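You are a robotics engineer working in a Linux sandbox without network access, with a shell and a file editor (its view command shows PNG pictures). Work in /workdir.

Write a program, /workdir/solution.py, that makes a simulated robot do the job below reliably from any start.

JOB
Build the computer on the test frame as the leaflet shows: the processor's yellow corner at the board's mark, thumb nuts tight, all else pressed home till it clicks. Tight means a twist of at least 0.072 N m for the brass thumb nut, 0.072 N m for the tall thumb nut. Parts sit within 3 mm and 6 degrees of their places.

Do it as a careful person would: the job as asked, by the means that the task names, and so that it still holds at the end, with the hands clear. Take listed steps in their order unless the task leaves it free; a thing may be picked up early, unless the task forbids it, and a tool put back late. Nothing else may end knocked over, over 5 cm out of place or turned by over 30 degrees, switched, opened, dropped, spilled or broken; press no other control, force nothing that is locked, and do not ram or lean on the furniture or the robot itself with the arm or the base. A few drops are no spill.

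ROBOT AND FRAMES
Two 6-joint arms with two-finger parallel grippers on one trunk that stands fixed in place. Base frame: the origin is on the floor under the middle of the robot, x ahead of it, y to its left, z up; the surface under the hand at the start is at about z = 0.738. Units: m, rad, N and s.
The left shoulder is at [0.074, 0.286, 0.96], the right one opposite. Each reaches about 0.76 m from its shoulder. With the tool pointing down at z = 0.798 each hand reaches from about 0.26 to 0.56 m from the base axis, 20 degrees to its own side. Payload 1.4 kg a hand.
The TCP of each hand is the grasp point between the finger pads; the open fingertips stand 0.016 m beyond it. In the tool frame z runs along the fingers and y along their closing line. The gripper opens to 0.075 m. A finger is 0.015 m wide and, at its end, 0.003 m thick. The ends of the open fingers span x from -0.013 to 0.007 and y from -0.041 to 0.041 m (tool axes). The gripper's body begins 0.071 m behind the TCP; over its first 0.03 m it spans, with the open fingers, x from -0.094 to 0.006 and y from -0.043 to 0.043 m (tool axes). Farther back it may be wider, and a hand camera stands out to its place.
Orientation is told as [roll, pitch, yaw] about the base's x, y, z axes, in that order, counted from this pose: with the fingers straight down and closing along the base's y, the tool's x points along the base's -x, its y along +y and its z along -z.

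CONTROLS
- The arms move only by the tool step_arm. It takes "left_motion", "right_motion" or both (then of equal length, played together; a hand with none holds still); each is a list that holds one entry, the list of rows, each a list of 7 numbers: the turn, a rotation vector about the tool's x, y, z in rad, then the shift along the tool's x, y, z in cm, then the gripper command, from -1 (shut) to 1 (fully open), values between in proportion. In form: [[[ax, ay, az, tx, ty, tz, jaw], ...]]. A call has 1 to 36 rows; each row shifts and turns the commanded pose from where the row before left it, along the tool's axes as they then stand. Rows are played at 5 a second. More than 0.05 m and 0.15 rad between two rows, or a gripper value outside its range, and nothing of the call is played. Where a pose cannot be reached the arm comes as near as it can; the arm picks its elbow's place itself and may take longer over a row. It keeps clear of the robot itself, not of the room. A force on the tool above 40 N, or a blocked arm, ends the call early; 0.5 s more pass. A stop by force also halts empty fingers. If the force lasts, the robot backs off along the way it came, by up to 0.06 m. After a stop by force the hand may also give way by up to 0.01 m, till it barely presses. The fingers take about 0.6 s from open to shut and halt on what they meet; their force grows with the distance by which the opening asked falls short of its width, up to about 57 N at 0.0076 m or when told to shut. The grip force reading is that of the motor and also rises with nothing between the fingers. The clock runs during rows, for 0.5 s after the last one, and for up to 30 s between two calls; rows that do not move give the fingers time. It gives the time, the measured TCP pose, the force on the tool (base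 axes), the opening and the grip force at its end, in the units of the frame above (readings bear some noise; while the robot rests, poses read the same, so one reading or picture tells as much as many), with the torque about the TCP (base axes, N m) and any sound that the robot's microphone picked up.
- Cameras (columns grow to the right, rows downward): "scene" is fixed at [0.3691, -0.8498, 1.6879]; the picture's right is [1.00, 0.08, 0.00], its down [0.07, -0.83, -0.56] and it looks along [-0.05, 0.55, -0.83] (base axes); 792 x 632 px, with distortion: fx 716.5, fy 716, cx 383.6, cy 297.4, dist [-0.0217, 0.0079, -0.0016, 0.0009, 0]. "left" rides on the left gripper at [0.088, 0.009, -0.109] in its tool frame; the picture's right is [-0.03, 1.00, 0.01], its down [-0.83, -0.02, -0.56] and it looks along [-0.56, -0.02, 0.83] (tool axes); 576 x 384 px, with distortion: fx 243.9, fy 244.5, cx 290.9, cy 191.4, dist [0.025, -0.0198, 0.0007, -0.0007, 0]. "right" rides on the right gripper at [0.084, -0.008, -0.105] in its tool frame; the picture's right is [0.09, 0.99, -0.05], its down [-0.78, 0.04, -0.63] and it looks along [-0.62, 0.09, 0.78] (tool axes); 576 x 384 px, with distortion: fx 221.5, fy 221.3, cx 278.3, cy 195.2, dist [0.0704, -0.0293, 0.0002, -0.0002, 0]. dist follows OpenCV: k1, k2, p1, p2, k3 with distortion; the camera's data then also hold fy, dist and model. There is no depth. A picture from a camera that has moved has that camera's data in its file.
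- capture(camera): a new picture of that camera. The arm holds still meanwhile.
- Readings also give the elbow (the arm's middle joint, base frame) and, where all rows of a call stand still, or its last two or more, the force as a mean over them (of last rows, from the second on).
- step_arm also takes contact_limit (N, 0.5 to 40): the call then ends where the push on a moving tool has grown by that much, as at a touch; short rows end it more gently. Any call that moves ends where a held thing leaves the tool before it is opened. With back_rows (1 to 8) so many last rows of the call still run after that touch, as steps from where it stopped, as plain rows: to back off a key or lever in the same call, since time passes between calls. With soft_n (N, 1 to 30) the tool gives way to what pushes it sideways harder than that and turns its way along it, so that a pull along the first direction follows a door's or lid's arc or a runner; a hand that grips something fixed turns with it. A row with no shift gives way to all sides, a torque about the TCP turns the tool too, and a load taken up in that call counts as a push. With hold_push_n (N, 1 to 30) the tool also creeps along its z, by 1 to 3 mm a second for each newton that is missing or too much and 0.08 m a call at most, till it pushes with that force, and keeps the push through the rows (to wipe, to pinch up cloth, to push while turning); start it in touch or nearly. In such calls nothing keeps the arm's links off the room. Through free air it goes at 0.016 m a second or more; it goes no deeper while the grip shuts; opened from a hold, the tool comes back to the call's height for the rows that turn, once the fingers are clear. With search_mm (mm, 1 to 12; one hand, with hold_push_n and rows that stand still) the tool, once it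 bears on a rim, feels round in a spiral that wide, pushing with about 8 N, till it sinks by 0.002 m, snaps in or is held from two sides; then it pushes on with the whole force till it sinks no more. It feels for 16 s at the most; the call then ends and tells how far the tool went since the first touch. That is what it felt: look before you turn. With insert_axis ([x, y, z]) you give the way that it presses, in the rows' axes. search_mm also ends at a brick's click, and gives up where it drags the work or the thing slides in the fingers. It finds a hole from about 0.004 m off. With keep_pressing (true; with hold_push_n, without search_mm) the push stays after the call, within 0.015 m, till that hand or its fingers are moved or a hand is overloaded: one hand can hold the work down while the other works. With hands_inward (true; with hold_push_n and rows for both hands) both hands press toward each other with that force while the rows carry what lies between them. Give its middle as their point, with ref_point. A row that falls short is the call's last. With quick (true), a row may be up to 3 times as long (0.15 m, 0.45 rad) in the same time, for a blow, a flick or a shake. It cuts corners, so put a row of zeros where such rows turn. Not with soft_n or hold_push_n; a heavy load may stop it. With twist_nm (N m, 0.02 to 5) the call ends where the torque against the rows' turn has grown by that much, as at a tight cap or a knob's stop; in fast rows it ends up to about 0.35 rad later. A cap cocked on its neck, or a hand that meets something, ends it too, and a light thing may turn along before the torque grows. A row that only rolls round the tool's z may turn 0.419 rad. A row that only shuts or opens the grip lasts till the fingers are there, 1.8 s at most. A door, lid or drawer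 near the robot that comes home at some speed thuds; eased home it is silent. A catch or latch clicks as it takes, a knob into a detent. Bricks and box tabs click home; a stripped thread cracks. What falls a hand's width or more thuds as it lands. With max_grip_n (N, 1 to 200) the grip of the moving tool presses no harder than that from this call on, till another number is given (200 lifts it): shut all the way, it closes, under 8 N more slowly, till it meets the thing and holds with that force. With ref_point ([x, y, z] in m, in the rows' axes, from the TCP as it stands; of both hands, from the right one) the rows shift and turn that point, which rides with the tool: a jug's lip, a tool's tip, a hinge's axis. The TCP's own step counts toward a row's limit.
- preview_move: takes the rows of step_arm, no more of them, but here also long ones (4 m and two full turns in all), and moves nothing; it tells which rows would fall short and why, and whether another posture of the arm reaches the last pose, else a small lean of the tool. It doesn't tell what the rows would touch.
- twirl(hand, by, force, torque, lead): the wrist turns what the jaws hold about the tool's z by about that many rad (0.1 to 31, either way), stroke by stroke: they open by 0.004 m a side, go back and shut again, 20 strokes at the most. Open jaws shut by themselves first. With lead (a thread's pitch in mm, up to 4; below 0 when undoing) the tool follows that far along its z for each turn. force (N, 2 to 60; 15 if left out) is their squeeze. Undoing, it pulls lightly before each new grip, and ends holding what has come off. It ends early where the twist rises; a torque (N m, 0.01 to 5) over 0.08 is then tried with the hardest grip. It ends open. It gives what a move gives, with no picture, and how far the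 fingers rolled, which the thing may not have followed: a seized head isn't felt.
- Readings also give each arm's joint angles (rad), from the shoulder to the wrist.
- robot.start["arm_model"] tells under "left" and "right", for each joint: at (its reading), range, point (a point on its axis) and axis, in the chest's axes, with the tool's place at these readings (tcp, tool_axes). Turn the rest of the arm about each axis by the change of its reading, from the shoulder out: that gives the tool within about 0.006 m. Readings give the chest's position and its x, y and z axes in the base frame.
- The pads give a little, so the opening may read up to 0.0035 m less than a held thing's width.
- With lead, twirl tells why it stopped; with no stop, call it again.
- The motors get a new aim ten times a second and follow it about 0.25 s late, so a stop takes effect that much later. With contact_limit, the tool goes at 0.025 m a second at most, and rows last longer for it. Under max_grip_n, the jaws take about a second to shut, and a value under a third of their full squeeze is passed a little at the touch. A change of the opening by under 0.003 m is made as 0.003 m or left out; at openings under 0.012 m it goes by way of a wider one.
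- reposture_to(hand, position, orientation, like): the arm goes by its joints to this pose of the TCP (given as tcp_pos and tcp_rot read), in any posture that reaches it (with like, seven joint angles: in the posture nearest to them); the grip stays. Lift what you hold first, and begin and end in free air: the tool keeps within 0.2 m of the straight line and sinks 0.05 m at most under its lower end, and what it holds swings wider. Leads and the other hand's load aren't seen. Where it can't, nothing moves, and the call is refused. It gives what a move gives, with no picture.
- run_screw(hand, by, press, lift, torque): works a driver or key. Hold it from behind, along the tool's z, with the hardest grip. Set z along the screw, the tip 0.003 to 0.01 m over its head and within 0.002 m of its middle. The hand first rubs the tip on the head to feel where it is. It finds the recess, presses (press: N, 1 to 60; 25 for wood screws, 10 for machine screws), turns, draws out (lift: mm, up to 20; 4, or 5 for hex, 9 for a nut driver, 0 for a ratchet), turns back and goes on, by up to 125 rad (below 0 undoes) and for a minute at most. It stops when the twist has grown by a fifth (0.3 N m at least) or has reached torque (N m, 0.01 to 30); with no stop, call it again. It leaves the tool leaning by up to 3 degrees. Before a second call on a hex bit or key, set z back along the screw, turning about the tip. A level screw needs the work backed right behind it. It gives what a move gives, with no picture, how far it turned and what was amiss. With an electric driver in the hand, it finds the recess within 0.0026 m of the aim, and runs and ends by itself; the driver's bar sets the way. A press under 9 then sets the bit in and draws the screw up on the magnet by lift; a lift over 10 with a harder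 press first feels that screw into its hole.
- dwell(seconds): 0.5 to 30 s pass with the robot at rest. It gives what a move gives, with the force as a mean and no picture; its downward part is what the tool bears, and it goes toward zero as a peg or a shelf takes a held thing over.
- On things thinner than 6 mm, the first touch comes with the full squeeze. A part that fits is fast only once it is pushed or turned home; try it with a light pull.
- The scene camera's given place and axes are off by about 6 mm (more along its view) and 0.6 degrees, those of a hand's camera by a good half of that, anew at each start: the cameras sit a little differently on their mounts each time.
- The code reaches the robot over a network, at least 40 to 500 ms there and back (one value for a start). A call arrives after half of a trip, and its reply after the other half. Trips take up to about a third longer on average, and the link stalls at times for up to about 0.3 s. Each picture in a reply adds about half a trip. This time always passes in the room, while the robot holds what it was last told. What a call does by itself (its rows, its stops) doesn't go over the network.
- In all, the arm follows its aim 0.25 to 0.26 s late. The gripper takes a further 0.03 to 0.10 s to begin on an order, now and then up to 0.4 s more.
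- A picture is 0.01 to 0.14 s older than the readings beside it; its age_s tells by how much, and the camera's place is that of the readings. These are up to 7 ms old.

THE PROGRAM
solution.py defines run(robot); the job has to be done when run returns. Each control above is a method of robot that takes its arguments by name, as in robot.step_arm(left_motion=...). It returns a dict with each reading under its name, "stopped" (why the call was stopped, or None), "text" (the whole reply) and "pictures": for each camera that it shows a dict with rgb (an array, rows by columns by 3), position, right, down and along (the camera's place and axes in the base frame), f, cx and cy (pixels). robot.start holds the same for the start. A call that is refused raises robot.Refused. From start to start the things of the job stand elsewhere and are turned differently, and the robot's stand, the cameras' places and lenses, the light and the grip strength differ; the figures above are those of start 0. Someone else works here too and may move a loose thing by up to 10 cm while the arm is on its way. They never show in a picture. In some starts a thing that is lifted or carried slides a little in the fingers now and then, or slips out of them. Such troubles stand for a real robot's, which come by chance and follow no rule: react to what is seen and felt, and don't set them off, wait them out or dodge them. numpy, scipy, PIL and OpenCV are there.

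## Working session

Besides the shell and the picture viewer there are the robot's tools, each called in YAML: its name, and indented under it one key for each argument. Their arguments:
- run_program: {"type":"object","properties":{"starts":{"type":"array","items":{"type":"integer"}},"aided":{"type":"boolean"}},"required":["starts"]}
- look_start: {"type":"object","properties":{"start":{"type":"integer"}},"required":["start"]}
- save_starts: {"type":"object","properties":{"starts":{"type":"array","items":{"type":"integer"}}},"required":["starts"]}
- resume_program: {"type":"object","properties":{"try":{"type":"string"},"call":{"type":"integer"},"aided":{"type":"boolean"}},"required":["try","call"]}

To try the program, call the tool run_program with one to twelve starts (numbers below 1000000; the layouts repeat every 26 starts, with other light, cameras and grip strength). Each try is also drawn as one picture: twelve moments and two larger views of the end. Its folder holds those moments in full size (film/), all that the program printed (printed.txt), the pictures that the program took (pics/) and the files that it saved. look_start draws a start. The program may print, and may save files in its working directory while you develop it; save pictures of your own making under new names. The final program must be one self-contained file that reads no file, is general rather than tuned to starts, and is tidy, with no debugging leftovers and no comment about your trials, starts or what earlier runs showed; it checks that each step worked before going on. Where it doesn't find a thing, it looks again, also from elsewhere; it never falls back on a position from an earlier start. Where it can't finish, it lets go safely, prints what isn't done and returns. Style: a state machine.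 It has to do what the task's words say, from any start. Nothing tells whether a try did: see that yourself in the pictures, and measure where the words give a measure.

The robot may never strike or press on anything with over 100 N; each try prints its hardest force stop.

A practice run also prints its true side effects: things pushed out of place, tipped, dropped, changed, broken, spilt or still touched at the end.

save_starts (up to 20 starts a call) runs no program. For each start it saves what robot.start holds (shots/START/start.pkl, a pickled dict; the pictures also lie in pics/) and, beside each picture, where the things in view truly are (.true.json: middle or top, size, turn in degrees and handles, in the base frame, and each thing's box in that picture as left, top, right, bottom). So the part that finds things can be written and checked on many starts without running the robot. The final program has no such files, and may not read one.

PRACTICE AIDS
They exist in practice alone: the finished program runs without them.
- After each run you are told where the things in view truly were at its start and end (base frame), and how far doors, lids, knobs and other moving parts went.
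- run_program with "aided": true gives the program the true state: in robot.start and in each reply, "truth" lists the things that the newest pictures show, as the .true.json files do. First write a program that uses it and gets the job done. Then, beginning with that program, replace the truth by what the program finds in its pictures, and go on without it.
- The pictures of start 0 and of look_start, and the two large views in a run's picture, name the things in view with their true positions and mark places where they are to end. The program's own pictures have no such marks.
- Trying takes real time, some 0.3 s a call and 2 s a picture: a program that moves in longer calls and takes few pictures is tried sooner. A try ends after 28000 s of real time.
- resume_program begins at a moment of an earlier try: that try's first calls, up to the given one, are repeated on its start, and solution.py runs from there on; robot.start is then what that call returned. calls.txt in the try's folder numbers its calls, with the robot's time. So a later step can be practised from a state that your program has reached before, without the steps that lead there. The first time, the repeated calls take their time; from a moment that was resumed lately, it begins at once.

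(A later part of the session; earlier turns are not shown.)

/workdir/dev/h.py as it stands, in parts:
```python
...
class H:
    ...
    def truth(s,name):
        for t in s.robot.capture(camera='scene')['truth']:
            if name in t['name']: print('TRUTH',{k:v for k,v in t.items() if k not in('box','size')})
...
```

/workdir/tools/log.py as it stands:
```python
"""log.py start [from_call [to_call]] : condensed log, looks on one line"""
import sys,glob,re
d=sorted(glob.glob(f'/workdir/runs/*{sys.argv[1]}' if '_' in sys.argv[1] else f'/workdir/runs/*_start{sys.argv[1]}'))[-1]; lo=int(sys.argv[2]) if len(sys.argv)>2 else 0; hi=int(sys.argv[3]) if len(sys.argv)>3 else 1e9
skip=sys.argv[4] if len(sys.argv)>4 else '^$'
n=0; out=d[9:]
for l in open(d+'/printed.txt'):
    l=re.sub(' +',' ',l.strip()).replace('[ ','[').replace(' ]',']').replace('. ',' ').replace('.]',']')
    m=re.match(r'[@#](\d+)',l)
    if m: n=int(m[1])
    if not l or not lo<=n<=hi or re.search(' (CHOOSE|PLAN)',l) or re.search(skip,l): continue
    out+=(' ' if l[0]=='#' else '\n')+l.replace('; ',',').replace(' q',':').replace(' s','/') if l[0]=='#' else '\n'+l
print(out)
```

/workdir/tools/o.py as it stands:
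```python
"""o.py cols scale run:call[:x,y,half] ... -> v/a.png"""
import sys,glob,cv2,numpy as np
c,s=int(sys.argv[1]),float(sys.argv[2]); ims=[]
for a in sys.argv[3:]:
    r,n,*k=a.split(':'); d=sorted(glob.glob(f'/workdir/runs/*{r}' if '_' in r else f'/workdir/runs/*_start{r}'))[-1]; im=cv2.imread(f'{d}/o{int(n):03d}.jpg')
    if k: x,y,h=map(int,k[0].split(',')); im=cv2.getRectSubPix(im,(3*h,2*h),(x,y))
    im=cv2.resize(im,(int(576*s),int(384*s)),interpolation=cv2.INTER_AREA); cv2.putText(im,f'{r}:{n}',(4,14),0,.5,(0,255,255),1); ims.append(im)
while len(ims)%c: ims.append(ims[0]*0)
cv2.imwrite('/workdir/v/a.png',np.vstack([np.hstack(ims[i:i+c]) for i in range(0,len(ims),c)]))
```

```bash
cd /workdir && python tools/log.py 475 505 800 | cut -c1-210 | head -110; awk '$1>=530 && $1<=560' runs/069_start475/moves.txt | cut -c1-150
```

```text
runs/069_start475 #506 r mainb:72/0,test:76/0,brass:61/1 #507 l mainb:68/2,test:81/1,brass:72/3
peck -0.3 0.5 [-0.2 93.2 -2.3 -3.1 0.1 10.3] #510 r mainb:71/0,test:75/0,brass:58/1 #511 l mainb:70/3,test:79/2,brass:73/42
peck -0.4 -0.5 [15.8 -169 -3.9 7.8 -1.7 10.4] #516 r mainb:72/0,test:76/0,brass:61/11 #517 l mainb:69/4,test:80/2,brass:74/4
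peck 1.2 0.1 [1.1 16.6 -1.3 -1.2 0.2 11.1] #520 r mainb:72/0,test:75/0,brass:63/15 #521 l mainb:69/5,test:81/4,brass:75/4
peck -1.5 0.5 [5.3 76.5 -1.8 -3 -0.4 11.1] #524 r mainb:71/0,test:75/0,brass:66/14 #525 l mainb:68/2,test:79/10,brass:72/16
peck 0.0 -0.0 [10.3 -73.7 2 2 -0.2 4.7]
@528 t1006 real1349 CHECK brass thumb nut #529 l mainb:70/3,test:81/1,brass:76/3
sits [23.9 -124.5 -0.2 2.7 0.2 4.4] #532 l mainb:58/3,test:74/12,brass:65/10
sits [-6 -62.4 -7.6 1.7 -0.4 3.5]
@532 t1020 real1357 TIGHTEN brass thumb nut
stroke left 40.0 100.0 #534 l mainb:76/6,test:82/0,brass:78/18 #539 l mainb:75/2,test - #542 l mainb:75/9,test - #550 l mainb:75/15,test - #564 l mainb:75/6,test - #579 l mainb:75/4,test - #593 l mainb:73/2,tes
!! 653 ['stopped in row 9 (left hand): the held thing left the tool; the commanded pose is now the measured one']
tighten: the left arm was stopped: stopped in row 9 (left hand): the held thing left the tool; the commanded pose is now the measured one
@653 t1236 real1623 RECOVER brass thumb nut
!! 654 ['stopped in row 1 (left hand): the held thing left the tool; the commanded pose is now the measured one'] #661 l mainb NO:16/188 #663 l mainb NO:14/41 #665 l mainb NO:19/106
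@665 t1256 real1638 FIND mainboard
found [559 112 765] up [-0 -0 1] w0.45 cinf
@675 t1285 real1656 CHECK brass thumb nut #676 l mainb -,test:60/1,brass -
sits [-0 0 -0 0 -0 1] #679 l mainb NO:24/104,test:52/110,brass:47/124
sits [7.7 -2.5 -0.1 -0.3 -0.8 4.4]
@679 t1300 real1666 TIGHTEN brass thumb nut
stroke left 35.0 100.0 #681 l mainb NO:27/668,test NO:20/55,brass NO:18/2 #686 l mainb NO:17/366,test NO:22/32 #691 l mainb NO:19/84,test NO:14/13
!! 704 ['stopped in row 1 (left hand): the force on the tool passed its limit at 40 N (the readings are from after the stop); the commanded pose is now the measured one']
tighten: the left arm was stopped: stopped in row 1 (left hand): the force on the tool passed its limit at 40 N (the readings are from after the stop); the commanded pose is now the measured one
@704 t1338 real1741 RECOVER brass thumb nut #710 l mainb:66/1089
@710 t1346 real1751 CHECK brass thumb nut #711 l mainb:68/971,test:68/654,brass:60/21
sits [4.3 14.5 5.8 0.2 9.5 2.6] #713 l mainb NO:28/869,test:51/166,brass NO:29/270
sits [3.2 13.4 2.1 -6.6 16.9 3.2] #715 l mainb NO:32/50,test NO:26/86,brass NO:20/97
sits [3.2 13.4 2.1 -6.6 16.9 3.2]
check: the brass thumb nut does not sit on its seat
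@715 t1363 real1771 RECOVER brass thumb nut #719 l mainb:66/973
@719 t1369 real1779 SEARCH brass thumb nut
guess 0.47 0.47 0.34 0.33 0.33 0.32 [618.2 202]
guess 0.80 0.56 0.55 0.54 0.52 0.52 [617.8 202.3]
found [618 202 785] up [-0 -0 1] w0.68 c252
@733 t1416 real1917 TAKE brass thumb nut 1.5 L35[0,0,14]= #735 l mainb:44/825,brass:67/1 #740 l brass:69/7 #744 l brass:65/2 #748 l brass:57/6 #750 l brass:65/5
held [-2.1 1 -1.9] c413
@750 t1452 real1940 INSERT brass thumb nut #752 l mainb:70/2155,test:60/90,brass:52/26 #757 l mainb NO:36/610,test:67/40,brass:64/6 #760 l mainb:54/1005,test:64/127,brass:62/11
peck 0.0 0.0 [18.3 -10.9 84.2 -19.4 -2.7 21.4] #767 l mainb:44/783,test:67/15,brass:64/7
peck 0.0 0.0 [-3.6 97.6 32.3 -26.4 -2.4 19.8]
witness 4.5 #776 r mainb:60/208,test:66/22,brass NO:29/356 #777 l mainb:71/834,test:63/45,brass:65/14
peck 0.0 -0.0 [5 89.7 -10.8 -22.5 -1.4 18.8] #784 l mainb:65/903,test:64/38,brass:65/17
insert: the brass thumb nut has slid too far in the fingers
@784 t1508 real2073 RECOVER brass thumb nut
witness 3.6 #789 r brass:39/4 #790 l brass:65/29
!! 791 ['heard: thud, thud, thud, thud', 'stopped in row 21 (left hand): the held thing left the tool; the commanded pose is now the measured one']
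recover: the left arm was stopped: stopped in row 21 (left hand): the held thing left the tool; the commanded pose is now the measured one
@791 t1522 real2109 RECOVER brass thumb nut #797 l mainb NO:2/3 #799 l mainb NO:2/5
530 r q -1000 -26 241 -157 -38 -60 | lag -3 -11 11 7 -8 -7 | bias -1 -4 -3 0 -2 2 | op 60.0 F 2.3 -1.5 2.1
531 l q -58 1022 -683 -489 -641 -1840 | lag -5 -15 -2 13 15 -11 | bias -1 -3 5 -4 2 3 | op 20.7 F 9.0 1.4 -0.9
533 l q -327 925 -426 -957 532 845 | lag -4 -13 8 -9 13 7 | bias -1 -1 0 0 4 1 | op 20.7 F 11.8 -4.2 -1.0
535 l q -312 964 -416 -1000 530 832 | lag 1 16 -24 1 -2 -6 | bias -1 -1 0 0 4 0 | op 20.7 F -8.7 1.4 -0.5
536 l q -314 962 -433 -990 525 835 | lag -3 4 -13 11 0 4 | bias -1 -2 -4 3 4 1 | op 20.7 F 5.5 -2.4 -1.4
537 l q -318 965 -426 -986 537 836 | lag -2 15 4 6 5 1 | bias -1 -2 -4 3 4 1 | op 20.7 F -5.4 2.1 1.0
538 l q -315 963 -426 -997 527 834 | lag 0 -3 -20 3 -5 -5 | bias -1 -2 -5 3 2 1 | op 20.7 F 4.7 -2.4 -0.8
540 l q -305 1009 -435 -1032 520 826 | lag 4 18 -19 -4 -3 -9 | bias -1 -2 -6 5 2 1 | op 20.7 F -8.7 2.7 0.6
541 l q -303 1012 -441 -1034 525 820 | lag 3 16 -14 -2 11 -4 | bias 0 -1 -7 5 3 0 | op 20.7 F -3.0 0.9 -0.3
543 l q -305 1010 -435 -1030 519 824 | lag 2 -3 3 8 -2 9 | bias 0 -1 -7 5 3 0 | op 20.7 F 6.9 -3.0 0.4
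544 l q -302 1011 -436 -1031 526 826 | lag 2 0 -12 2 9 8 | bias 0 -1 -7 5 3 1 | op 20.7 F -6.0 2.1 0.1
545 l q -303 1010 -437 -1032 518 826 | lag -2 -12 -16 3 -2 0 | bias 0 -1 -7 5 3 1 | op 20.7 F 1.7 -1.2 -2.5
546 l q -304 1010 -436 -1032 518 826 | lag -1 -11 -17 3 -2 0 | bias 0 -1 -7 5 4 1 | op 11.1 F 4.8 -2.3 -0.2
547 l q -55 1099 -616 -840 -609 -926 | lag 3 19 -16 10 -8 -5 | bias 0 -1 -7 5 4 1 | op 11.1 F -14.4 -0.8 2.0
548 l q -52 1101 -619 -840 -616 -930 | lag 0 17 -13 9 -1 -1 | bias 0 -1 -7 5 4 1 | op 21.3 F -0.5 -0.2 1.2
549 l q -309 1010 -437 -1032 529 827 | lag -3 19 -19 12 9 6 | bias 0 -1 -7 5 4 1 | op 21.3 F -11.9 5.7 1.4
551 l q -307 1011 -440 -1028 524 824 | lag 3 18 -7 5 -4 -9 | bias 0 -1 -7 5 4 1 | op 21.3 F -3.5 1.5 0.6
552 l q -305 1011 -440 -1028 522 822 | lag 0 19 -7 5 -3 -7 | bias 0 -1 -7 5 4 0 | op 11.1 F -1.7 0.4 1.4
553 l q -53 1096 -613 -843 -616 -927 | lag 2 25 -21 13 -2 -6 | bias 0 -1 -7 5 4 0 | op 11.1 F -15.3 -1.0 1.8
554 l q -53 1098 -613 -845 -616 -929 | lag 2 23 -20 15 -1 -3 | bias 0 -1 -7 5 4 0 | op 21.0 F -4.5 -0.7 1.0
555 l q -307 1013 -437 -1035 527 824 | lag -4 16 -19 15 11 7 | bias 0 -1 -7 5 4 0 | op 21.0 F -2.8 2.4 -0.1
556 l q -309 1013 -437 -1033 527 826 | lag -2 16 -19 13 11 5 | bias 0 -1 -7 5 4 0 | op 10.5 F -6.4 3.6 0.3
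557 l q -55 1098 -613 -845 -611 -927 | lag 3 21 -22 16 -6 -5 | bias 0 -1 -7 5 4 0 | op 10.5 F 0.2 -0.5 0.3
558 l q -55 1099 -613 -845 -610 -925 | lag 4 21 -22 16 -7 -7 | bias 0 -1 -7 5 4 0 | op 21.6 F -4.3 0.3 0.4
559 l q -307 1009 -433 -1039 525 821 | lag -5 19 -23 19 13 11 | bias 0 -1 -7 5 4 0 | op 21.6 F 2.2 0.7 -0.1
560 l q -307 1010 -433 -1038 525 822 | lag -4 19 -23 18 13 9 | bias 0 -1 -7 5 4 0 | op 10.8 F -5.9 3.7 0.9
```

```bash
cd /workdir && cat src/g_arm.py
```

```text
# ---------------------------------------------------------------------------------------------
# One arm: where it truly is, and how to move it against its friction
# ---------------------------------------------------------------------------------------------

FULL_OPENING = 0.075
ROW_SHIFT, ROW_TURN, ROWS_PER_CALL = 0.045, 0.135, 36
JOINT_SIGNS = {"left": np.array([-1, 1, 1, 1, 1, 1]), "right": np.array([1, 1, 1, 1, -1, -1])}
JOINT_ZEROS = np.array([0, 0, 1, 1, 1, 0]) * np.pi / 2
BIAS_LIMITS = np.array([4, 16, 18, 20, 15, 8]) * 1e-3
JOINT_LEAD, TOOL_LEAD = 0.45, 0.62  # rad by which a command may lead before the robot takes the arm for blocked
POSE_NOISE = (1.3, 0.16)  # of the tool's turn (rad) and place (m), for each radian of noise in the joint angles
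GREY_PATCH = np.array([(6, y, z) for y in range(-30, 31, 2) for z in range(-85, -74, 2)]) * MM


class Setback(Exception):
    """A step did not work out and has to be tried again."""


def camera_pose(picture):
    u, _, v = np.linalg.svd(np.c_[picture["right"], picture["down"], picture["along"]])
    return pose(u @ v, picture["position"])


class Arm:
    """q holds the angles that the motors read. All poses passed in or out are true ones."""

    UNFORESEEN = np.array([1.6, 0.7, 0.8, 1.1, 1.0, 0.8]) * 1e-3

    def __init__(self, robot, hand, belief, trunk):
        self.robot, self.hand, self.trunk = robot, hand, trunk
        self.base = UnknownPose(belief, inverse(trunk.T) @ shift(SHOULDER[hand]), spread((0.3, 0.3, 0.05), 2))
        self.mount = UnknownPose(belief, np.eye(4), spread(0.4, 4.0))
        self.offsets = Unknown(belief, np.zeros(6), [0.015, 0.015, 0.015, 0.035, 0.035, 0.035])
        self.sag = Unknown(belief, np.array([0, 0.8, 0.8, 5, 3, 0]) * 1e-3, np.array([0, 0.4, 0.5, 2, 3, 0]) * 1e-3)
        self.lash = Unknown(belief, np.array([2.8, 1.2, 0.1, 0.3, 0.8, 0.8]) * 1e-3, 0.5e-3)
        self.unforeseen = Unknown(belief, np.zeros(6), self.UNFORESEEN)
        self.side, self.bias, self.effort, self.band_gain = np.zeros(6), np.zeros(6), np.zeros(6), np.ones(6)
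        self.q, self.heard, self.jaws, self.squeeze = None, "", FULL_OPENING, 200
        self.weight, self.load_middle, self.calls, self.synced, self.balked = 0.0, np.zeros(3), 0, 0, []
        self.take(robot.start)
        self.command, self.stopped = self.read_pose(), False
        picture = self.capture()
        self.mount.T = inverse(self.command) @ camera_pose(picture)
        view = View(picture, 1, None)
        grey = view.rgb[view.cells(view.project(apply(inverse(self.mount.T), GREY_PATCH)))].mean(0)
        self.tint = (grey / grey.mean()) ** 0.9
        self.woods = [View(picture, self.tint, None).wood]

    def read_pose(self):
        axes = Rotation.from_euler("xyz", self.reply[self.hand + "_tcp_rot"]).as_matrix()
        return pose(axes, self.reply[self.hand + "_tcp_pos"]) @ DOWN

    def take(self, reply):
        """Note a reply. Its coarse joint angles are refined by its tool pose."""
        self.reply, self.opening = reply, reply[self.hand + "_opening"]
        self.heard += reply["text"]
        q = (np.delete(reply[self.hand + "_joint angles"], 2) - JOINT_ZEROS) * JOINT_SIGNS[self.hand]
        J, miss = jacobian(self.hand, q), to_twist(inverse(tool_pose(self.hand, q)) @ self.read_pose())
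        q = q + J.T @ np.linalg.solve(J @ J.T + np.diag(np.repeat(POSE_NOISE, 3) ** 2), miss)
        if self.q is not None:
            moved = q - self.q
            self.side = np.clip(self.side + moved / 0.004, -1, 1)
            self.fade(np.exp(-abs(moved) / np.array([0.02, 0.15, 0.15, 0.15, 0.15, 0.15]) - 0.05))
        self.q = q

    def fade(self, kept):
        """Keep only these shares of the errors that belong to one posture."""
        self.unforeseen.value *= kept
        self.unforeseen.derive(kept[:, None] * self.unforeseen.J)
        self.unforeseen.loosen(np.diag((1 - kept ** 2) * self.UNFORESEEN ** 2))

    def capture(self):
        reply = self.robot.capture(camera=self.hand)
        self.heard += reply["text"]
        return reply["pictures"][self.hand]

    def errors(self, q, side):
        """True angles less read ones."""
        load = gravity_torques(self.hand, q) - self.effort
        return self.offsets.value + self.sag.value * load - self.lash.value * side + self.unforeseen.value

    def footing(self):
        return self.trunk.placed() @ self.base.placed() @ shift(-SHOULDER[self.hand])

    def placed(self):
        true = self.q + self.errors(self.q, self.side)
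        J = (self.offsets.J + (gravity_torques(self.hand, self.q) - self.effort)[:, None] * self.sag.J
             - self.side[:, None] * self.lash.J + self.unforeseen.J)
        return self.footing() @ Placed(tool_pose(self.hand, true), jacobian(self.hand, true) @ J)

    @property
    def T(self):
        return self.pose_at(self.q + self.errors(self.q, self.side))

    def camera(self):
        return self.placed() @ self.mount.placed()

    def pose_at(self, angles):
        return self.footing().T @ tool_pose(self.hand, angles)

    def angles(self, T):
        return joints_for(self.hand, inverse(self.footing().T) @ T)[0]

    def room(self, T):
        """The room (rad) that is left to the arm's limits at pose(s) T."""
        q, room = joints_for(self.hand, inverse(self.footing().T) @ T)
        q = q - self.offsets.value
        return np.minimum(room, np.minimum(q - LOWEST, HIGHEST - q).min(-1))

    def nearest(self, T):
        """Pose(s) as close to T as the arm's limits allow."""
        return self.pose_at(np.clip(self.angles(T), LOWEST + self.offsets.value + 0.02, HIGHEST + self.offsets.value - 0.02))

    def unswung(self, T, point):
        """T tipped a little about a point, so that the first joint, which has much play, need not move."""
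        def tipped(angle):
            return shift(point) @ from_twist(np.r_[angle * outward, 0, 0, 0]) @ shift(-point) @ T

        outward, swing = unit((point - SHOULDER[self.hand]) * (1, 1, 0)), self.angles(T)[0]
        angle = 0.01 * (self.angles(self.T)[0] - swing) / (self.angles(tipped(0.01))[0] - swing)
        return tipped(angle) if abs(angle) < 0.025 else T

    def nodded(self, T, heights):
        """T raised by the second joint alone, which leaves the others at rest."""
        reach = norm((T[:3, 3] - SHOULDER[self.hand])[:2])
        return self.pose_at(self.angles(T) - np.outer(heights, np.eye(6)[1]) / reach)

    def band(self, q):
        """How far the command has to lead a joint to keep it sliding."""
        load = abs(gravity_torques(self.hand, q) - self.effort)
        return self.band_gain * (np.array([3.8, 2, 1, 6.5, 7, 6.5]) + np.array([0, 1.1, 1, 1, 1, 0]) * load) * 1e-3

    def efforts(self, T, force=0 * UP, lever=0 * UP):
        """Joint torques with which the tool at T bears its load, and pushes with a force at the end of a lever."""
        moment = np.cross(lever, force) + np.cross(T[:3, :3] @ self.load_middle, self.weight * UP)
        return jacobian(self.hand, self.angles(T)).T @ (np.array([moment, force + self.weight * UP]) @ T[:3, :3]).ravel()

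    def strength(self, T, point):
        """How hard the tool at T can push down at a point."""
        lead, q = (self.efforts(T, -UP, point - T[:3, 3]) - self.efforts(T)) / STIFFNESS, self.angles(T) - self.offsets.value
        room = np.clip(np.where(lead > 0, HIGHEST - q, q - LOWEST) - 0.02, 0, JOINT_LEAD)
        return min(*room / np.maximum(abs(lead), 1e-6), TOOL_LEAD / norm(jacobian(self.hand, q)[:3] @ lead))

    def lead(self):
        return joints_for(self.hand, self.command)[0] - self.q

    def send(self, commands, quick=False):
        """Play rows that take the commanded pose through these joint angles."""
        aims, last = [], joints_for(self.hand, self.command)[0]
        for q in np.clip(commands, LOWEST + 0.005, HIGHEST - 0.005):
            for count in itertools.count(1):
                poses = tool_pose(self.hand, np.linspace(last, q, count + 1))
                steps = to_twist(inverse(poses[:-1]) @ poses[1:])
                if norm(steps[:, :3]).max() < ROW_TURN * (3 if quick else 1) and norm(steps[:, 3:]).max() < ROW_SHIFT:
                    break
            aims += list(poses[1:])
            last = q
        for first in range(0, len(aims), ROWS_PER_CALL):
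            rows = []
            for aim in aims[first:first + ROWS_PER_CALL]:
                step = to_twist(inverse(self.command) @ aim)
                step = np.r_[step[:3].round(3), step[3:].round(4)]
                self.command = self.command @ from_twist(step)
                rows.append([*step[:3].tolist(), *(step[3:] * 100).tolist(), 2 * self.jaws / FULL_OPENING - 1])
            self.calls += 1
            self.take(self.robot.step_arm(**{self.hand + "_motion": [rows]}, max_grip_n=self.squeeze, quick=quick))
            if self.reply["stopped"] or "out of reach" in self.reply["text"]:
                why = self.reply["stopped"] or "out of reach"
                self.command, self.effort, self.stopped = tool_pose(self.hand, self.q), np.zeros(6), True
                raise Setback(f"the {self.hand} arm was stopped: {why}")

    @contextlib.contextmanager
    def venturing(self, T):
        """Remember a pose as one to avoid if the move to it fails."""
        self.balked.append(self.angles(T))
        yield
        self.balked.pop()

    def resync(self):
        """Make sure of the commanded pose after the robot has moved it by itself."""
        here = tool_pose(self.hand, self.q)
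        self.take(self.robot.reposture_to(
            hand=self.hand, position=here[:3, 3].tolist(),
            orientation=Rotation.from_matrix((here @ DOWN)[:3, :3]).as_euler("xyz").tolist(),
            like=np.insert(self.q * JOINT_SIGNS[self.hand] + JOINT_ZEROS, 2, 0).tolist()))
        self.command, self.stopped = here, False

    def course(self, poses, force=0 * UP):
        """Commands that lead the joints through poses; the angles to be read at the end; and how far each joint will
        have gone by then since it last turned back."""
        self.effort = self.efforts(self.T, force)
        last, side = self.q + self.errors(self.q, self.side), self.side
        strain = np.clip((self.lead() - self.bias - self.effort / STIFFNESS) / self.band(self.q), -1, 1)
        commands, travel = [], np.zeros(6)
        for T, true in zip(poses, self.angles(np.array(poses))):
            step, last, self.effort = true - last, true, self.efforts(T, force)
            travel = np.where(step * travel < 0, 0, travel) + step
            strain, side = (np.clip(state + step / 0.0015, -1, 1) for state in (strain, side))
            q = true - self.errors(true, side)
            strain[0] *= abs(travel[0]) > 0.0005
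            commands.append(q + self.bias + self.band(q) * strain + self.effort / STIFFNESS)
        return commands, q, travel

    def follow(self, poses, free=True, quick=False):
        """Go through poses, one a row. In free air, learn from what is left of the way."""
        commands, q, travel = self.course(poses)
        self.send(commands, quick)
        if free:
            miss = np.clip(q - self.q, -0.02, 0.02) * (abs(travel) > 0.003)
            self.bias = np.clip(self.bias + 0.3 * miss, -BIAS_LIMITS, BIAS_LIMITS)
            lagging = np.clip(miss * np.sign(travel) / self.band(q), -1, 1) * (abs(travel) > 0.01)
            self.band_gain = np.clip(self.band_gain + 0.05 * lagging, 0.5, 1.8)

    def line(self, T, step=0.015, free=True):
        self.follow(straight(self.T, T, step), free)

    def settle(self, T, aside, above, tries=6):
        """Correct until the tool rests at T, within so many millimetres."""
        for _ in range(tries):
            here = self.T
            miss = (here[:3, 3] - T[:3, 3]) / (aside, aside, above)
            if norm(miss) < MM and norm(to_twist(inverse(here) @ T)[:3]) < 0.012:
                return
            self.follow([T])

    def exert(self, T, force, point, before=()):
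        """Push with a force at a point, about a pose that is reached through some others."""
        commands, true = self.course(before)[0] if len(before) else [], self.angles(T)
        self.effort = self.efforts(T, force, point - T[:3, 3])
        yielding = np.clip(3 * np.linalg.solve(jacobian(self.hand, true), np.r_[0, 0, 0, unit(force) @ T[:3, :3]]), -1, 1)
        self.send([*commands, true - self.errors(true, self.side) + self.bias + self.band(true) * yielding + self.effort / STIFFNESS])

    def haul(self, T, force):
        """Go straight to T, pushing with a force all the way."""
        self.send(self.course(straight(self.T, T, 0.005), force)[0])

    def relax(self):
        """Take the strain out of the joints, so that a jolt does not move them."""
        self.effort = np.zeros(6)
        self.send([self.q + self.bias])

    def grip(self, opening, squeeze=200):
        self.jaws, self.squeeze = float(np.clip(opening, 0, FULL_OPENING)), squeeze
        self.weight *= not opening
        self.send([self.q + self.lead()])
```

```bash
cd /workdir && awk '$1>=628 && $1<=709' runs/069_start475/moves.txt | sed 's/| bias[^|]*//' | cut -c1-120; rm v/a.png; python tools/o.py 4 0.7 475:542 475:635 475:649 475:661 475:676 475:681 475:691 475:710; grep -A14 "^@532" runs/069_start475/printed.txt | grep '#' | tr -s ' ' | tr '\n' ' '
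```

```text
628 l q -307 1017 -454 -1014 530 829 | lag -4 12 -1 -6 9 6 | op 10.8 F -7.2 2.7 0.6
629 l q -56 1106 -636 -821 -606 -923 | lag 6 12 8 -14 -10 -6 | op 10.5 F -15.0 0.1 1.8
630 l q -56 1104 -632 -833 -607 -923 | lag 5 13 4 -1 -9 -7 | op 20.7 F 1.2 -0.1 2.1
631 l q -305 1010 -434 -1029 525 826 | lag -6 19 -20 9 14 10 | op 20.7 F -9.3 4.6 -0.5
633 l q -306 1015 -445 -1020 527 831 | lag -5 14 -9 0 13 4 | op 11.1 F -8.3 4.6 0.4
634 l q -54 1097 -614 -839 -606 -920 | lag 5 21 -13 5 -10 -8 | op 10.8 F -7.5 -0.9 -0.5
635 l q -54 1107 -629 -827 -606 -923 | lag 5 11 1 -8 -10 -5 | op 21.0 F -8.3 -0.7 0.6
636 l q -307 1014 -442 -1024 530 827 | lag -3 16 -13 6 10 9 | op 21.0 F -3.9 2.0 -0.3
637 l q -309 1016 -447 -1018 533 829 | lag -2 14 -8 -1 7 7 | op 11.1 F -6.7 3.8 0.9
638 l q -54 1098 -620 -831 -603 -923 | lag 4 19 -7 -5 -14 -5 | op 11.1 F -3.2 -1.4 1.7
639 l q -53 1099 -622 -830 -606 -923 | lag 3 17 -5 -6 -11 -5 | op 21.3 F -7.7 -0.9 1.3
640 l q -305 1016 -449 -1014 530 827 | lag -6 14 -6 -5 10 8 | op 21.3 F -8.5 3.5 0.5
641 l q -307 1018 -454 -1009 530 831 | lag -4 11 -1 -10 10 4 | op 11.1 F -6.4 4.6 0.8
642 l q -54 1099 -623 -828 -604 -923 | lag 4 18 -5 -7 -12 -5 | op 11.1 F -7.0 -0.7 0.2
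643 l q -52 1099 -623 -828 -611 -923 | lag 2 18 -5 -7 -5 -5 | op 21.0 F -4.8 -0.7 1.5
644 l q -306 1018 -454 -1012 528 833 | lag -5 11 -1 -6 12 3 | op 21.0 F -13.5 6.2 1.4
646 l q -304 1017 -449 -1018 536 833 | lag -6 -28 22 -15 6 3 | op 21.0 F 0.6 0.3 -0.3
647 l q -307 1016 -449 -1018 529 833 | lag -4 -30 27 -18 -5 1 | op 21.0 F 6.0 -2.0 -1.4
648 l q -307 1011 -437 -1030 529 831 | lag -4 -25 15 -6 -5 3 | op 10.5 F 6.3 -3.2 -0.3
649 l q -53 1092 -599 -855 -609 -916 | lag 3 12 0 2 -5 -7 | op 10.5 F -14.1 -0.5 1.2
650 l q -53 1091 -599 -855 -609 -917 | lag 4 13 0 2 -5 -6 | op 21.6 F -5.4 -0.6 1.2
651 l q -307 1003 -423 -1003 525 776 | lag -4 18 -16 -21 16 65 | op 21.3 F -10.6 6.0 0.8
652 l q -308 1003 -423 -1003 523 806 | lag -2 19 -16 -22 19 35 | op 9.9 F -5.9 3.5 0.6
653 l q -43 1087 -588 -826 -595 -918 | lag -7 17 -11 -28 -20 -6 | op 0.0 F 0.4 0.5 -0.1
654 l q -42 1087 -588 -826 -595 -918 | lag 0 0 0 0 0 0 | op 0.0 F 0.2 -0.3 0.5
655 r q -998 -25 241 -157 -38 -60 | lag -5 -12 12 7 -9 -7 | op 60.0 F -0.2 0.5 0.2
656 l q -42 1087 -588 -826 -595 -918 | lag -1 0 0 0 0 0 | op 0.0 F -0.6 0.8 0.0
657 l q 14 973 -535 -732 -608 -984 | lag 2 -17 4 12 -8 -4 | op 0.0 F 8.5 -0.2 -0.7
658 l q 13 975 -536 -733 -607 -983 | lag 3 -19 5 12 -8 -6 | op 0.0 F 1.1 -0.5 0.3
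659 r q -998 -25 241 -157 -38 -60 | lag -5 -12 12 7 -9 -7 | op 60.0 F 0.0 -0.2 0.1
660 l q -252 791 -681 -274 -197 -750 | lag -4 -24 -4 1 11 9 | op 0.0 F -0.8 0.5 -3.4
662 l q -378 744 -595 -297 192 911 | lag -5 -24 12 -9 12 10 | op 0.0 F 3.2 -0.1 0.6
664 l q -314 277 230 -1018 13 80 | lag 3 -16 9 -7 -7 -6 | op 0.0 F 3.5 -1.8 0.9
666 l q -307 625 -351 -520 2 77 | lag 5 14 -11 5 -9 -9 | op 0.0 F -3.8 0.3 -0.8
668 l q -407 785 -628 -249 232 1206 | lag -4 17 -14 14 9 10 | op 0.0 F -4.9 3.1 -0.9
670 l q -46 385 -124 -492 -405 -1911 | lag 6 -20 16 -14 -14 -9 | op 0.0 F 4.5 0.5 1.5
672 l q 981 -29 245 -196 16 54 | lag 2 -14 10 8 6 9 | op 0.0 F 1.7 3.2 0.6
673 r q -998 -25 241 -157 -38 -59 | lag -5 -12 12 7 -9 -8 | op 60.0 F 0.6 -0.1 -0.5
674 r q 731 798 -714 -423 101 1810 | lag 2 11 0 0 7 6 | op 60.0 F 8.7 5.5 3.5
677 r q -996 -26 253 -160 -33 -58 | lag -8 -15 9 6 -10 -9 | op 60.0 F 2.2 -1.1 1.6
678 l q -113 976 -475 -851 -557 -1482 | lag -1 22 -14 -16 -9 -8 | op 0.0 F -0.4 0.1 -0.5
680 l q -332 1110 -712 -745 490 955 | lag -6 10 28 -17 12 8 | op 21.0 F -3.2 1.6 1.3
682 l q -325 1125 -704 -776 497 939 | lag 6 24 21 -18 5 -1 | op 21.0 F 5.3 -4.1 4.9
683 l q -324 1126 -705 -774 495 944 | lag 7 25 26 -24 -13 12 | op 21.0 F 6.1 -4.2 5.0
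684 l q -325 1126 -704 -775 495 946 | lag 7 27 27 -26 -13 12 | op 21.0 F -1.3 -0.7 5.8
685 l q -324 1126 -702 -777 496 946 | lag 7 30 27 -25 -15 12 | op 21.0 F 3.4 -3.1 6.7
687 l q -324 1140 -727 -764 493 922 | lag 16 62 18 -78 -17 9 | op 21.3 F -14.4 2.8 10.8
688 l q -323 1139 -724 -765 492 925 | lag 18 71 44 -83 -18 27 | op 21.3 F -1.0 -3.5 13.0
689 l q -324 1136 -718 -769 493 927 | lag 19 79 41 -82 -19 26 | op 21.3 F -1.3 -3.3 15.0
690 l q -324 1136 -718 -769 493 927 | lag 19 81 38 -81 -21 27 | op 21.3 F -1.6 -3.2 15.5
692 l q -324 1136 -718 -769 493 927 | lag 20 81 41 -83 -22 26 | op 21.3 F -2.2 -3.2 14.4
693 l q -324 1136 -718 -769 493 927 | lag 20 82 40 -83 -23 26 | op 21.3 F -1.1 -2.9 15.3
694 l q -324 1137 -719 -768 492 928 | lag 20 81 42 -85 -25 25 | op 21.3 F -6.9 -1.6 15.1
695 l q -324 1137 -719 -769 492 928 | lag 20 83 40 -84 -26 26 | op 21.3 F -6.0 -2.1 14.4
696 l q -266 942 -323 -1180 174 360 | lag 20 51 23 -88 2 -8 | op 21.0 F 2.1 -3.9 11.6
697 l q -266 943 -323 -1180 173 361 | lag 20 50 23 -88 3 -8 | op 21.0 F -2.4 -1.7 10.4
698 l q -251 935 -304 -1201 87 223 | lag 26 92 41 -114 -10 -20 | op 21.0 F -6.2 -2.4 19.5
699 l q -221 927 -289 -1209 -44 79 | lag 18 95 38 -120 18 -24 | op 20.7 F -11.2 0.3 19.8
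700 l q -194 928 -290 -1202 -164 -54 | lag 12 99 19 -116 35 -38 | op 20.7 F -13.3 1.3 16.7
701 l q -171 946 -330 -1150 -272 -199 | lag 11 96 11 -129 44 -42 | op 20.4 F -15.9 0.8 17.7
702 l q -171 946 -329 -1150 -272 -199 | lag 10 96 11 -129 44 -42 | op 20.4 F -14.9 1.3 16.7
703 l q -267 953 -334 -1188 173 358 | lag 6 91 9 -56 21 13 | op 21.0 F -11.3 2.2 14.2
704 l q -268 968 -335 -1229 164 360 | lag 7 76 11 -16 31 11 | op 0.0 F -0.6 0.5 1.3
705 l q -268 968 -335 -1229 164 360 | lag 0 0 0 0 0 0 | op 0.0 F -0.2 0.8 0.8
706 l q -281 803 -148 -1228 166 382 | lag -6 -20 0 15 3 9 | op 0.0 F 6.7 -1.8 -1.6
707 l q -280 806 -149 -1229 166 382 | lag -6 -22 1 16 3 9 | op 0.0 F -3.8 1.2 1.2
708 r q -997 -26 253 -162 -31 -56 | lag -8 -14 9 8 -12 -11 | op 60.0 F -0.3 0.0 0.6
709 l q -144 812 -482 -562 -331 754 | lag 7 -4 -7 5 -14 5 | op 0.0 F -5.6 0.8 -1.5
 #534 l mainb q76 s6; test q82 s0; brass q78 s18  #539 l mainb q75 s2; test -  #542 l mainb q75 s9; test -  #550 l mainb q75 s15; test -  #564 l mainb q75 s6; test -  #579 l mainb q75 s4; test -  #593 l mainb q73 s2; test -  #606 l mainb q75 s5; test -  #619 l mainb q75 s14; test -  #632 l mainb q76 s4; test -  #645 l mainb q74 s29; test - [ WARN:0@0.018] global loadsave.cpp:275 findDecoder imread_('/workdir/runs/069_start475/o635.jpg'): can't open/read file: check file path/integrity
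Traceback (most recent call last):
  File "/workdir/tools/o.py", line 7, in <module>
    im=cv2.resize(im,(int(576*s),int(384*s)),interpolation=cv2.INTER_AREA); cv2.putText(im,f'{r}:{n}',(4,14),0,.5,(0,255,255),1); ims.append(im)
cv2.error: OpenCV(4.12.0) /io/opencv/modules/imgproc/src/resize.cpp:4208: error: (-215:Assertion failed) !ssize.empty() in function 'resize'
```

View /workdir/v/a.png

```text
The path /workdir/v/a.png does not exist. Please provide a valid path.
```

```bash
cd /workdir && python tools/o.py 3 0.9 475:542 475:632 475:645 475:661 475:663 475:676 475:679 475:681 475:710; grep "^\(542\|632\|645\|661\|676\|681\|710\|752\|784\) " runs/069_start475/truth.txt | python -c "
import sys,json
for l in sys.stdin:
    n,j=l.split(' ',1); print(n,[(t[0][:5],*[round(x*1e3) for x in t[1]],t[2],t[3]) for t in json.loads(j) if t[0][:4] in('test','main','bras')])"
```

```text
542 [('test ', 526, 139, 767, 165.0, 0), ('mainb', 526, 140, 789, 165.0, 0), ('brass', 436, 88, 785, 175.0, 0), ('brass', 475, 230, 785, 64.0, 0), ('brass', 350, -166, 756, -20.0, 90), ('brass', 617, 191, 788, 171.0, 0)]
632 [('test ', 526, 140, 767, 165.0, 0), ('mainb', 526, 140, 789, 165.0, 0), ('brass', 436, 88, 785, 176.0, 0), ('brass', 474, 230, 785, 65.0, 0), ('brass', 350, -166, 756, -20.0, 90), ('brass', 616, 192, 786, 89.0, 0)]
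645 [('test ', 526, 140, 767, 165.0, 0), ('mainb', 525, 140, 789, 165.0, 0), ('brass', 436, 88, 785, 176.0, 0), ('brass', 474, 230, 785, 65.0, 0), ('brass', 350, -166, 756, -20.0, 90), ('brass', 616, 192, 785, 150.0, 0)]
661 [('test ', 554, 108, 767, -169.0, 0), ('mainb', 553, 108, 789, -169.0, 0), ('brass', 495, 22, 785, -158.0, 0), ('brass', 468, 166, 785, 91.0, 0), ('brass', 350, -166, 756, -20.0, 90), ('brass', 612, 193, 785, 34.0, 0)]
676 [('test ', 554, 108, 767, -169.0, 0), ('mainb', 553, 108, 789, -169.0, 0), ('brass', 495, 22, 785, -158.0, 0), ('brass', 468, 166, 785, 91.0, 0), ('brass', 350, -166, 756, -20.0, 90), ('brass', 612, 193, 785, 34.0, 0)]
681 [('test ', 554, 108, 767, -169.0, 0), ('mainb', 553, 108, 789, -169.0, 0), ('brass', 495, 22, 785, -158.0, 0), ('brass', 468, 166, 785, 91.0, 0), ('brass', 350, -166, 756, -20.0, 90), ('brass', 612, 193, 785, 34.0, 0)]
710 [('test ', 554, 108, 767, -169.0, 0), ('mainb', 553, 108, 789, -170.0, 0), ('brass', 495, 22, 785, -158.0, 0), ('brass', 468, 167, 785, 91.0, 0), ('brass', 350, -166, 756, -20.0, 90), ('brass', 613, 193, 785, 34.0, 0)]
752 [('test ', 556, 106, 767, -171.0, 0), ('mainb', 556, 106, 789, -171.0, 0), ('brass', 495, 21, 785, -160.0, 0), ('brass', 472, 167, 785, 89.0, 0), ('brass', 350, -166, 756, -20.0, 90), ('brass', 617, 190, 785, 64.0, 0)]
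784 [('test ', 572, 114, 767, -178.0, 0), ('mainb', 571, 114, 789, -178.0, 0), ('brass', 501, 38, 785, -167.0, 0), ('brass', 496, 185, 785, 82.0, 0), ('brass', 350, -166, 756, -20.0, 90), ('brass', 643, 190, 785, 55.0, 0)]
```

View /workdir/v/a.png

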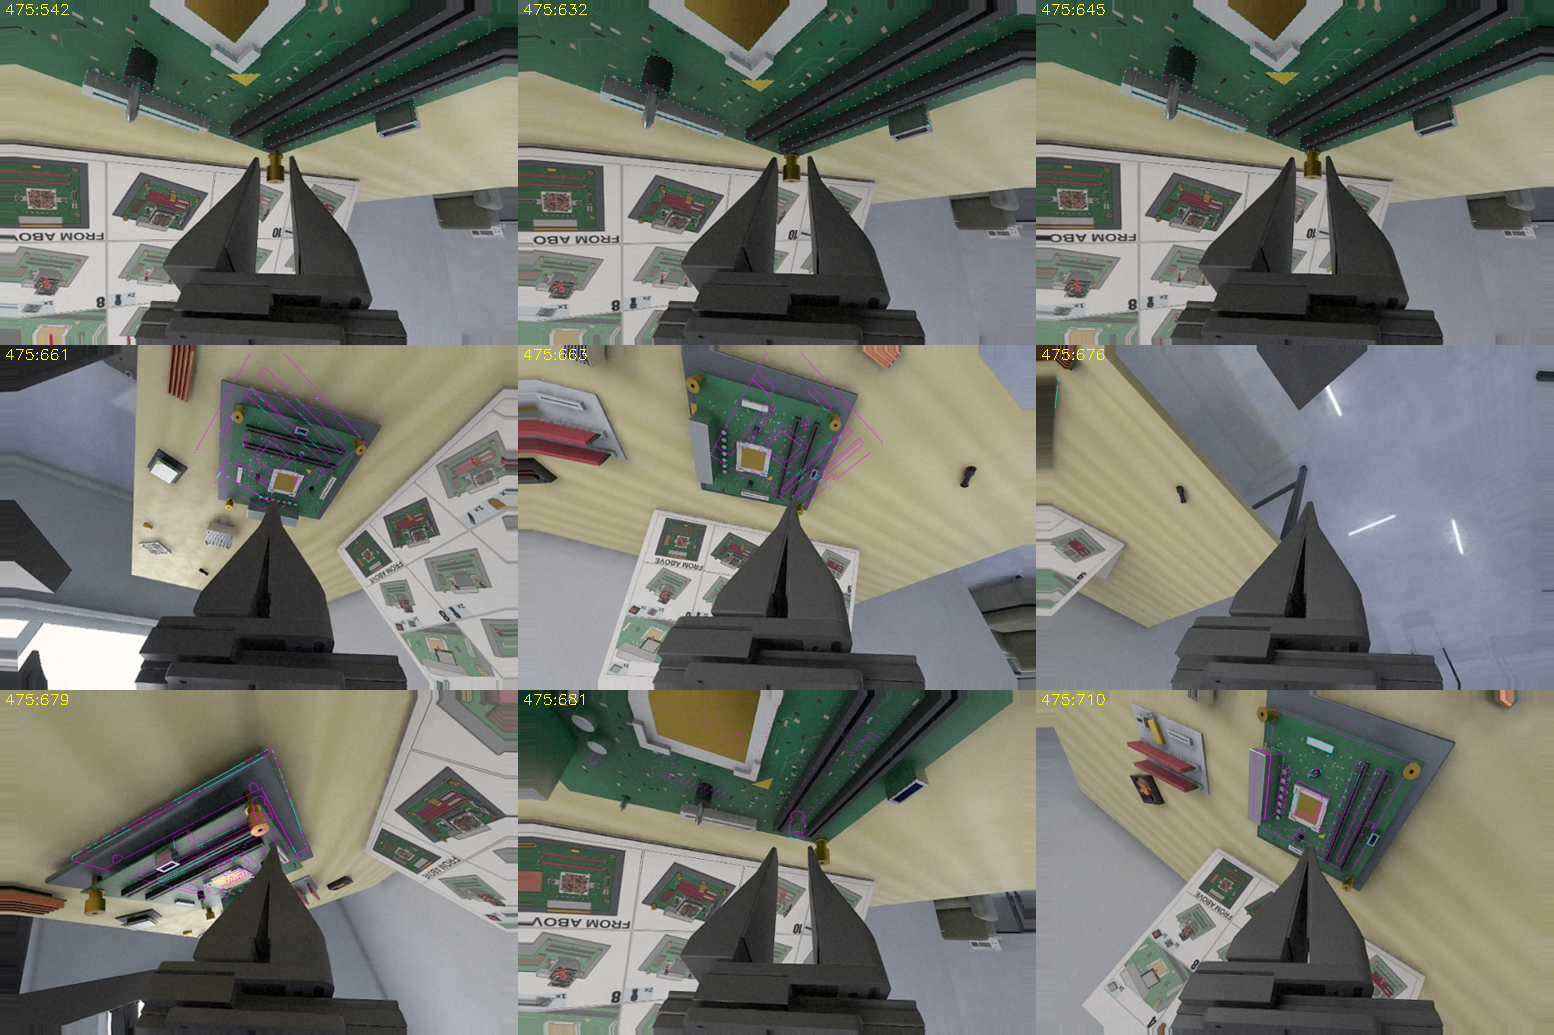

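```bash
cd /workdir && cat > tools/fr.py <<'E'
import sys,json,glob
d=sorted(glob.glob(f'/workdir/runs/*_start{sys.argv[1]}'))[-1]; last=None
for l in open(d+'/truth.txt'):
    n,j=l.split(' ',1)
    if int(sys.argv[2])<=int(n)<=int(sys.argv[3]):
        r=[(*[round(x*1e3) for x in t[1]],t[2],t[3]) for t in json.loads(j) if t[0].startswith(tuple(sys.argv[4:]))]
        if r and r!=last: print(n,*r,end='; '); last=r
print()
E
python tools/fr.py 446 490 780 test; awk '($1>=722 && $1<=727)||($1>=743 && $1<=748)||($1>=764 && $1<=767)' runs/069_start446/moves.txt | sed 's/| bias[^|]*//' | cut -c1-120; python tools/log.py 462 650 725 | cut -c1-160; python tools/fr.py 462 650 730 test; tail -5 runs/069_start446/printed.txt; free -m; dmesg 2>/dev/null | tail -5
```

```text
493 (618, 19, 768, -28.0, 0); 517 (588, 19, 768, -44.0, 0); 577 (587, 19, 768, -45.0, 0); 590 (586, 19, 768, -45.0, 0); 605 (585, 19, 768, -46.0, 0); 619 (584, 20, 768, -46.0, 0); 675 (583, 20, 768, -47.0, 0); 706 (582, 20, 768, -47.0, 0); 728 (605, 71, 768, -4.0, 0); 749 (600, 59, 768, -6.0, 0); 768 (589, 34, 768, -8.0, 0); 
722 l q -381 854 -4 -1677 206 169 | lag 10 -19 13 -11 129 37 | op 21.1 F 4.5 -2.8 -2.8
723 l q -443 851 3 -1693 183 189 | lag -24 -41 -14 -103 -83 77 | op 20.9 F 4.0 1.1 -3.5
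724 l q -340 853 2 -1683 284 218 | lag 33 -22 -23 -50 181 -41 | op 20.9 F -6.0 -1.0 -2.9
725 l q -345 853 3 -1681 274 223 | lag 3 -3 -2 -5 9 -4 | op 20.9 F 1.5 0.4 -1.7
726 l q -343 853 3 -1681 274 222 | lag 2 -3 -2 -5 9 -3 | op 29.9 F -1.5 -0.8 -0.2
727 l q -357 740 62 -1632 288 230 | lag -3 -20 15 7 3 5 | op 29.9 F 6.2 -2.6 -1.9
743 l q -382 927 -254 -1326 199 244 | lag -52 20 -9 14 -101 3 | op 20.9 F -3.3 9.1 1.6
744 l q -426 926 -255 -1328 173 230 | lag -35 -5 -16 -24 -142 33 | op 20.9 F -4.1 6.5 -1.0
745 l q -346 928 -259 -1327 237 229 | lag 52 -10 -14 -55 202 -44 | op 20.9 F -7.1 -4.7 -1.3
746 l q -349 929 -256 -1327 223 234 | lag 2 -3 -4 -1 16 -5 | op 20.9 F -4.5 2.5 0.7
747 l q -348 929 -257 -1327 227 234 | lag 1 -3 -4 -1 12 -5 | op 29.9 F -3.0 0.6 -0.8
748 l q -358 826 -211 -1274 235 239 | lag -4 -19 9 10 7 6 | op 29.9 F 8.4 -1.8 -1.3
764 l q -396 925 -246 -1346 197 235 | lag -36 21 -12 19 -103 7 | op 20.9 F 0.7 4.8 0.9
765 l q -394 926 -246 -1347 204 234 | lag -3 -2 -3 1 -6 0 | op 20.9 F 1.5 -1.8 0.9
766 l q -393 925 -245 -1347 202 234 | lag -4 -1 -4 1 -4 0 | op 29.9 F 0.8 -0.6 -0.1
767 l q -399 823 -202 -1293 208 243 | lag -5 -19 13 7 9 1 | op 29.9 F 5.7 -1.9 -1.3
runs/069_start462
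@654 t1143 real1580 CHECK brass thumb nut #655 l mainb:75/8,test:76/3,brass:69/1
sits [2.7 -4.7 -1 -0.1 0.2 0.9]
@655 t1143 real1580 FIND brass thumb nut
found [421 320 746] up [1 -0 0] w0.52 c232
slide L 50.0 21.5 [23.2 -10.5 -25.2] 6.6 4.7 1.4
@659 t1152 real1588 SLIDE mainboard #661 l/tora -,slott:70/5,heat:69/4,mainb:51/10 #663 l mainb:53/10 #665 l mainb:49/2 #669 l mainb:46/2 #676 l mainb:57/3
@676 t1181 real1635 FIND brass thumb nut
found [421 319 746] up [1 -0 -0] w0.52 c252
slide L 30.0 21.5 [6.6 -5.8 32.9] inf 4.7 0.4
@680 t1191 real1660 SLIDE mainboard #682 l/tora -,heat:71/2,slott:55/2,mainb:57/5 #686 l mainb:53/7 #689 l mainb:49/2 #692 l mainb:48/2 #697 l mainb:56/0
@697 t1240 real1791 FIND brass thumb nut
found [421 320 746] up [1 0 0] w0.51 c416
slide L 30.0 21.5 [1.6 -0.4 5.3] inf 4.7 0.4
@701 t1250 real1802 SLIDE mainboard #703 l/tora -,heat:73/1,slott:74/4,mainb:58/2 #706 l mainb:54/1 #710 l mainb:51/1 #717 l mainb:51/1 #722 l mainb:57/0
@722 t1282 real1834 FIND brass thumb nut
found [421 320 746] up [1 0 0] w0.52 c442
655 (537, 65, 757, -75.0, 0); 676 (485, 45, 757, -58.0, 0); 692 (486, 45, 757, -58.0, 0); 697 (506, 64, 757, -53.0, 0); 722 (506, 65, 757, -53.0, 0); 
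     #768 l mainb q75 s0
@768 t1264 real1767 CHOOSE  
@768 t1264 real1767 FIND brass thumb nut 
   found [480. 276. 757.] up [1. 0. 0.] w0.53 c392
@772 t1275 real1774 PLAN brass thumb nut 
               total        used        free      shared  buff/cache   available
Mem:            3984         420        3477          13         368        3563
Swap:              0           0           0
```

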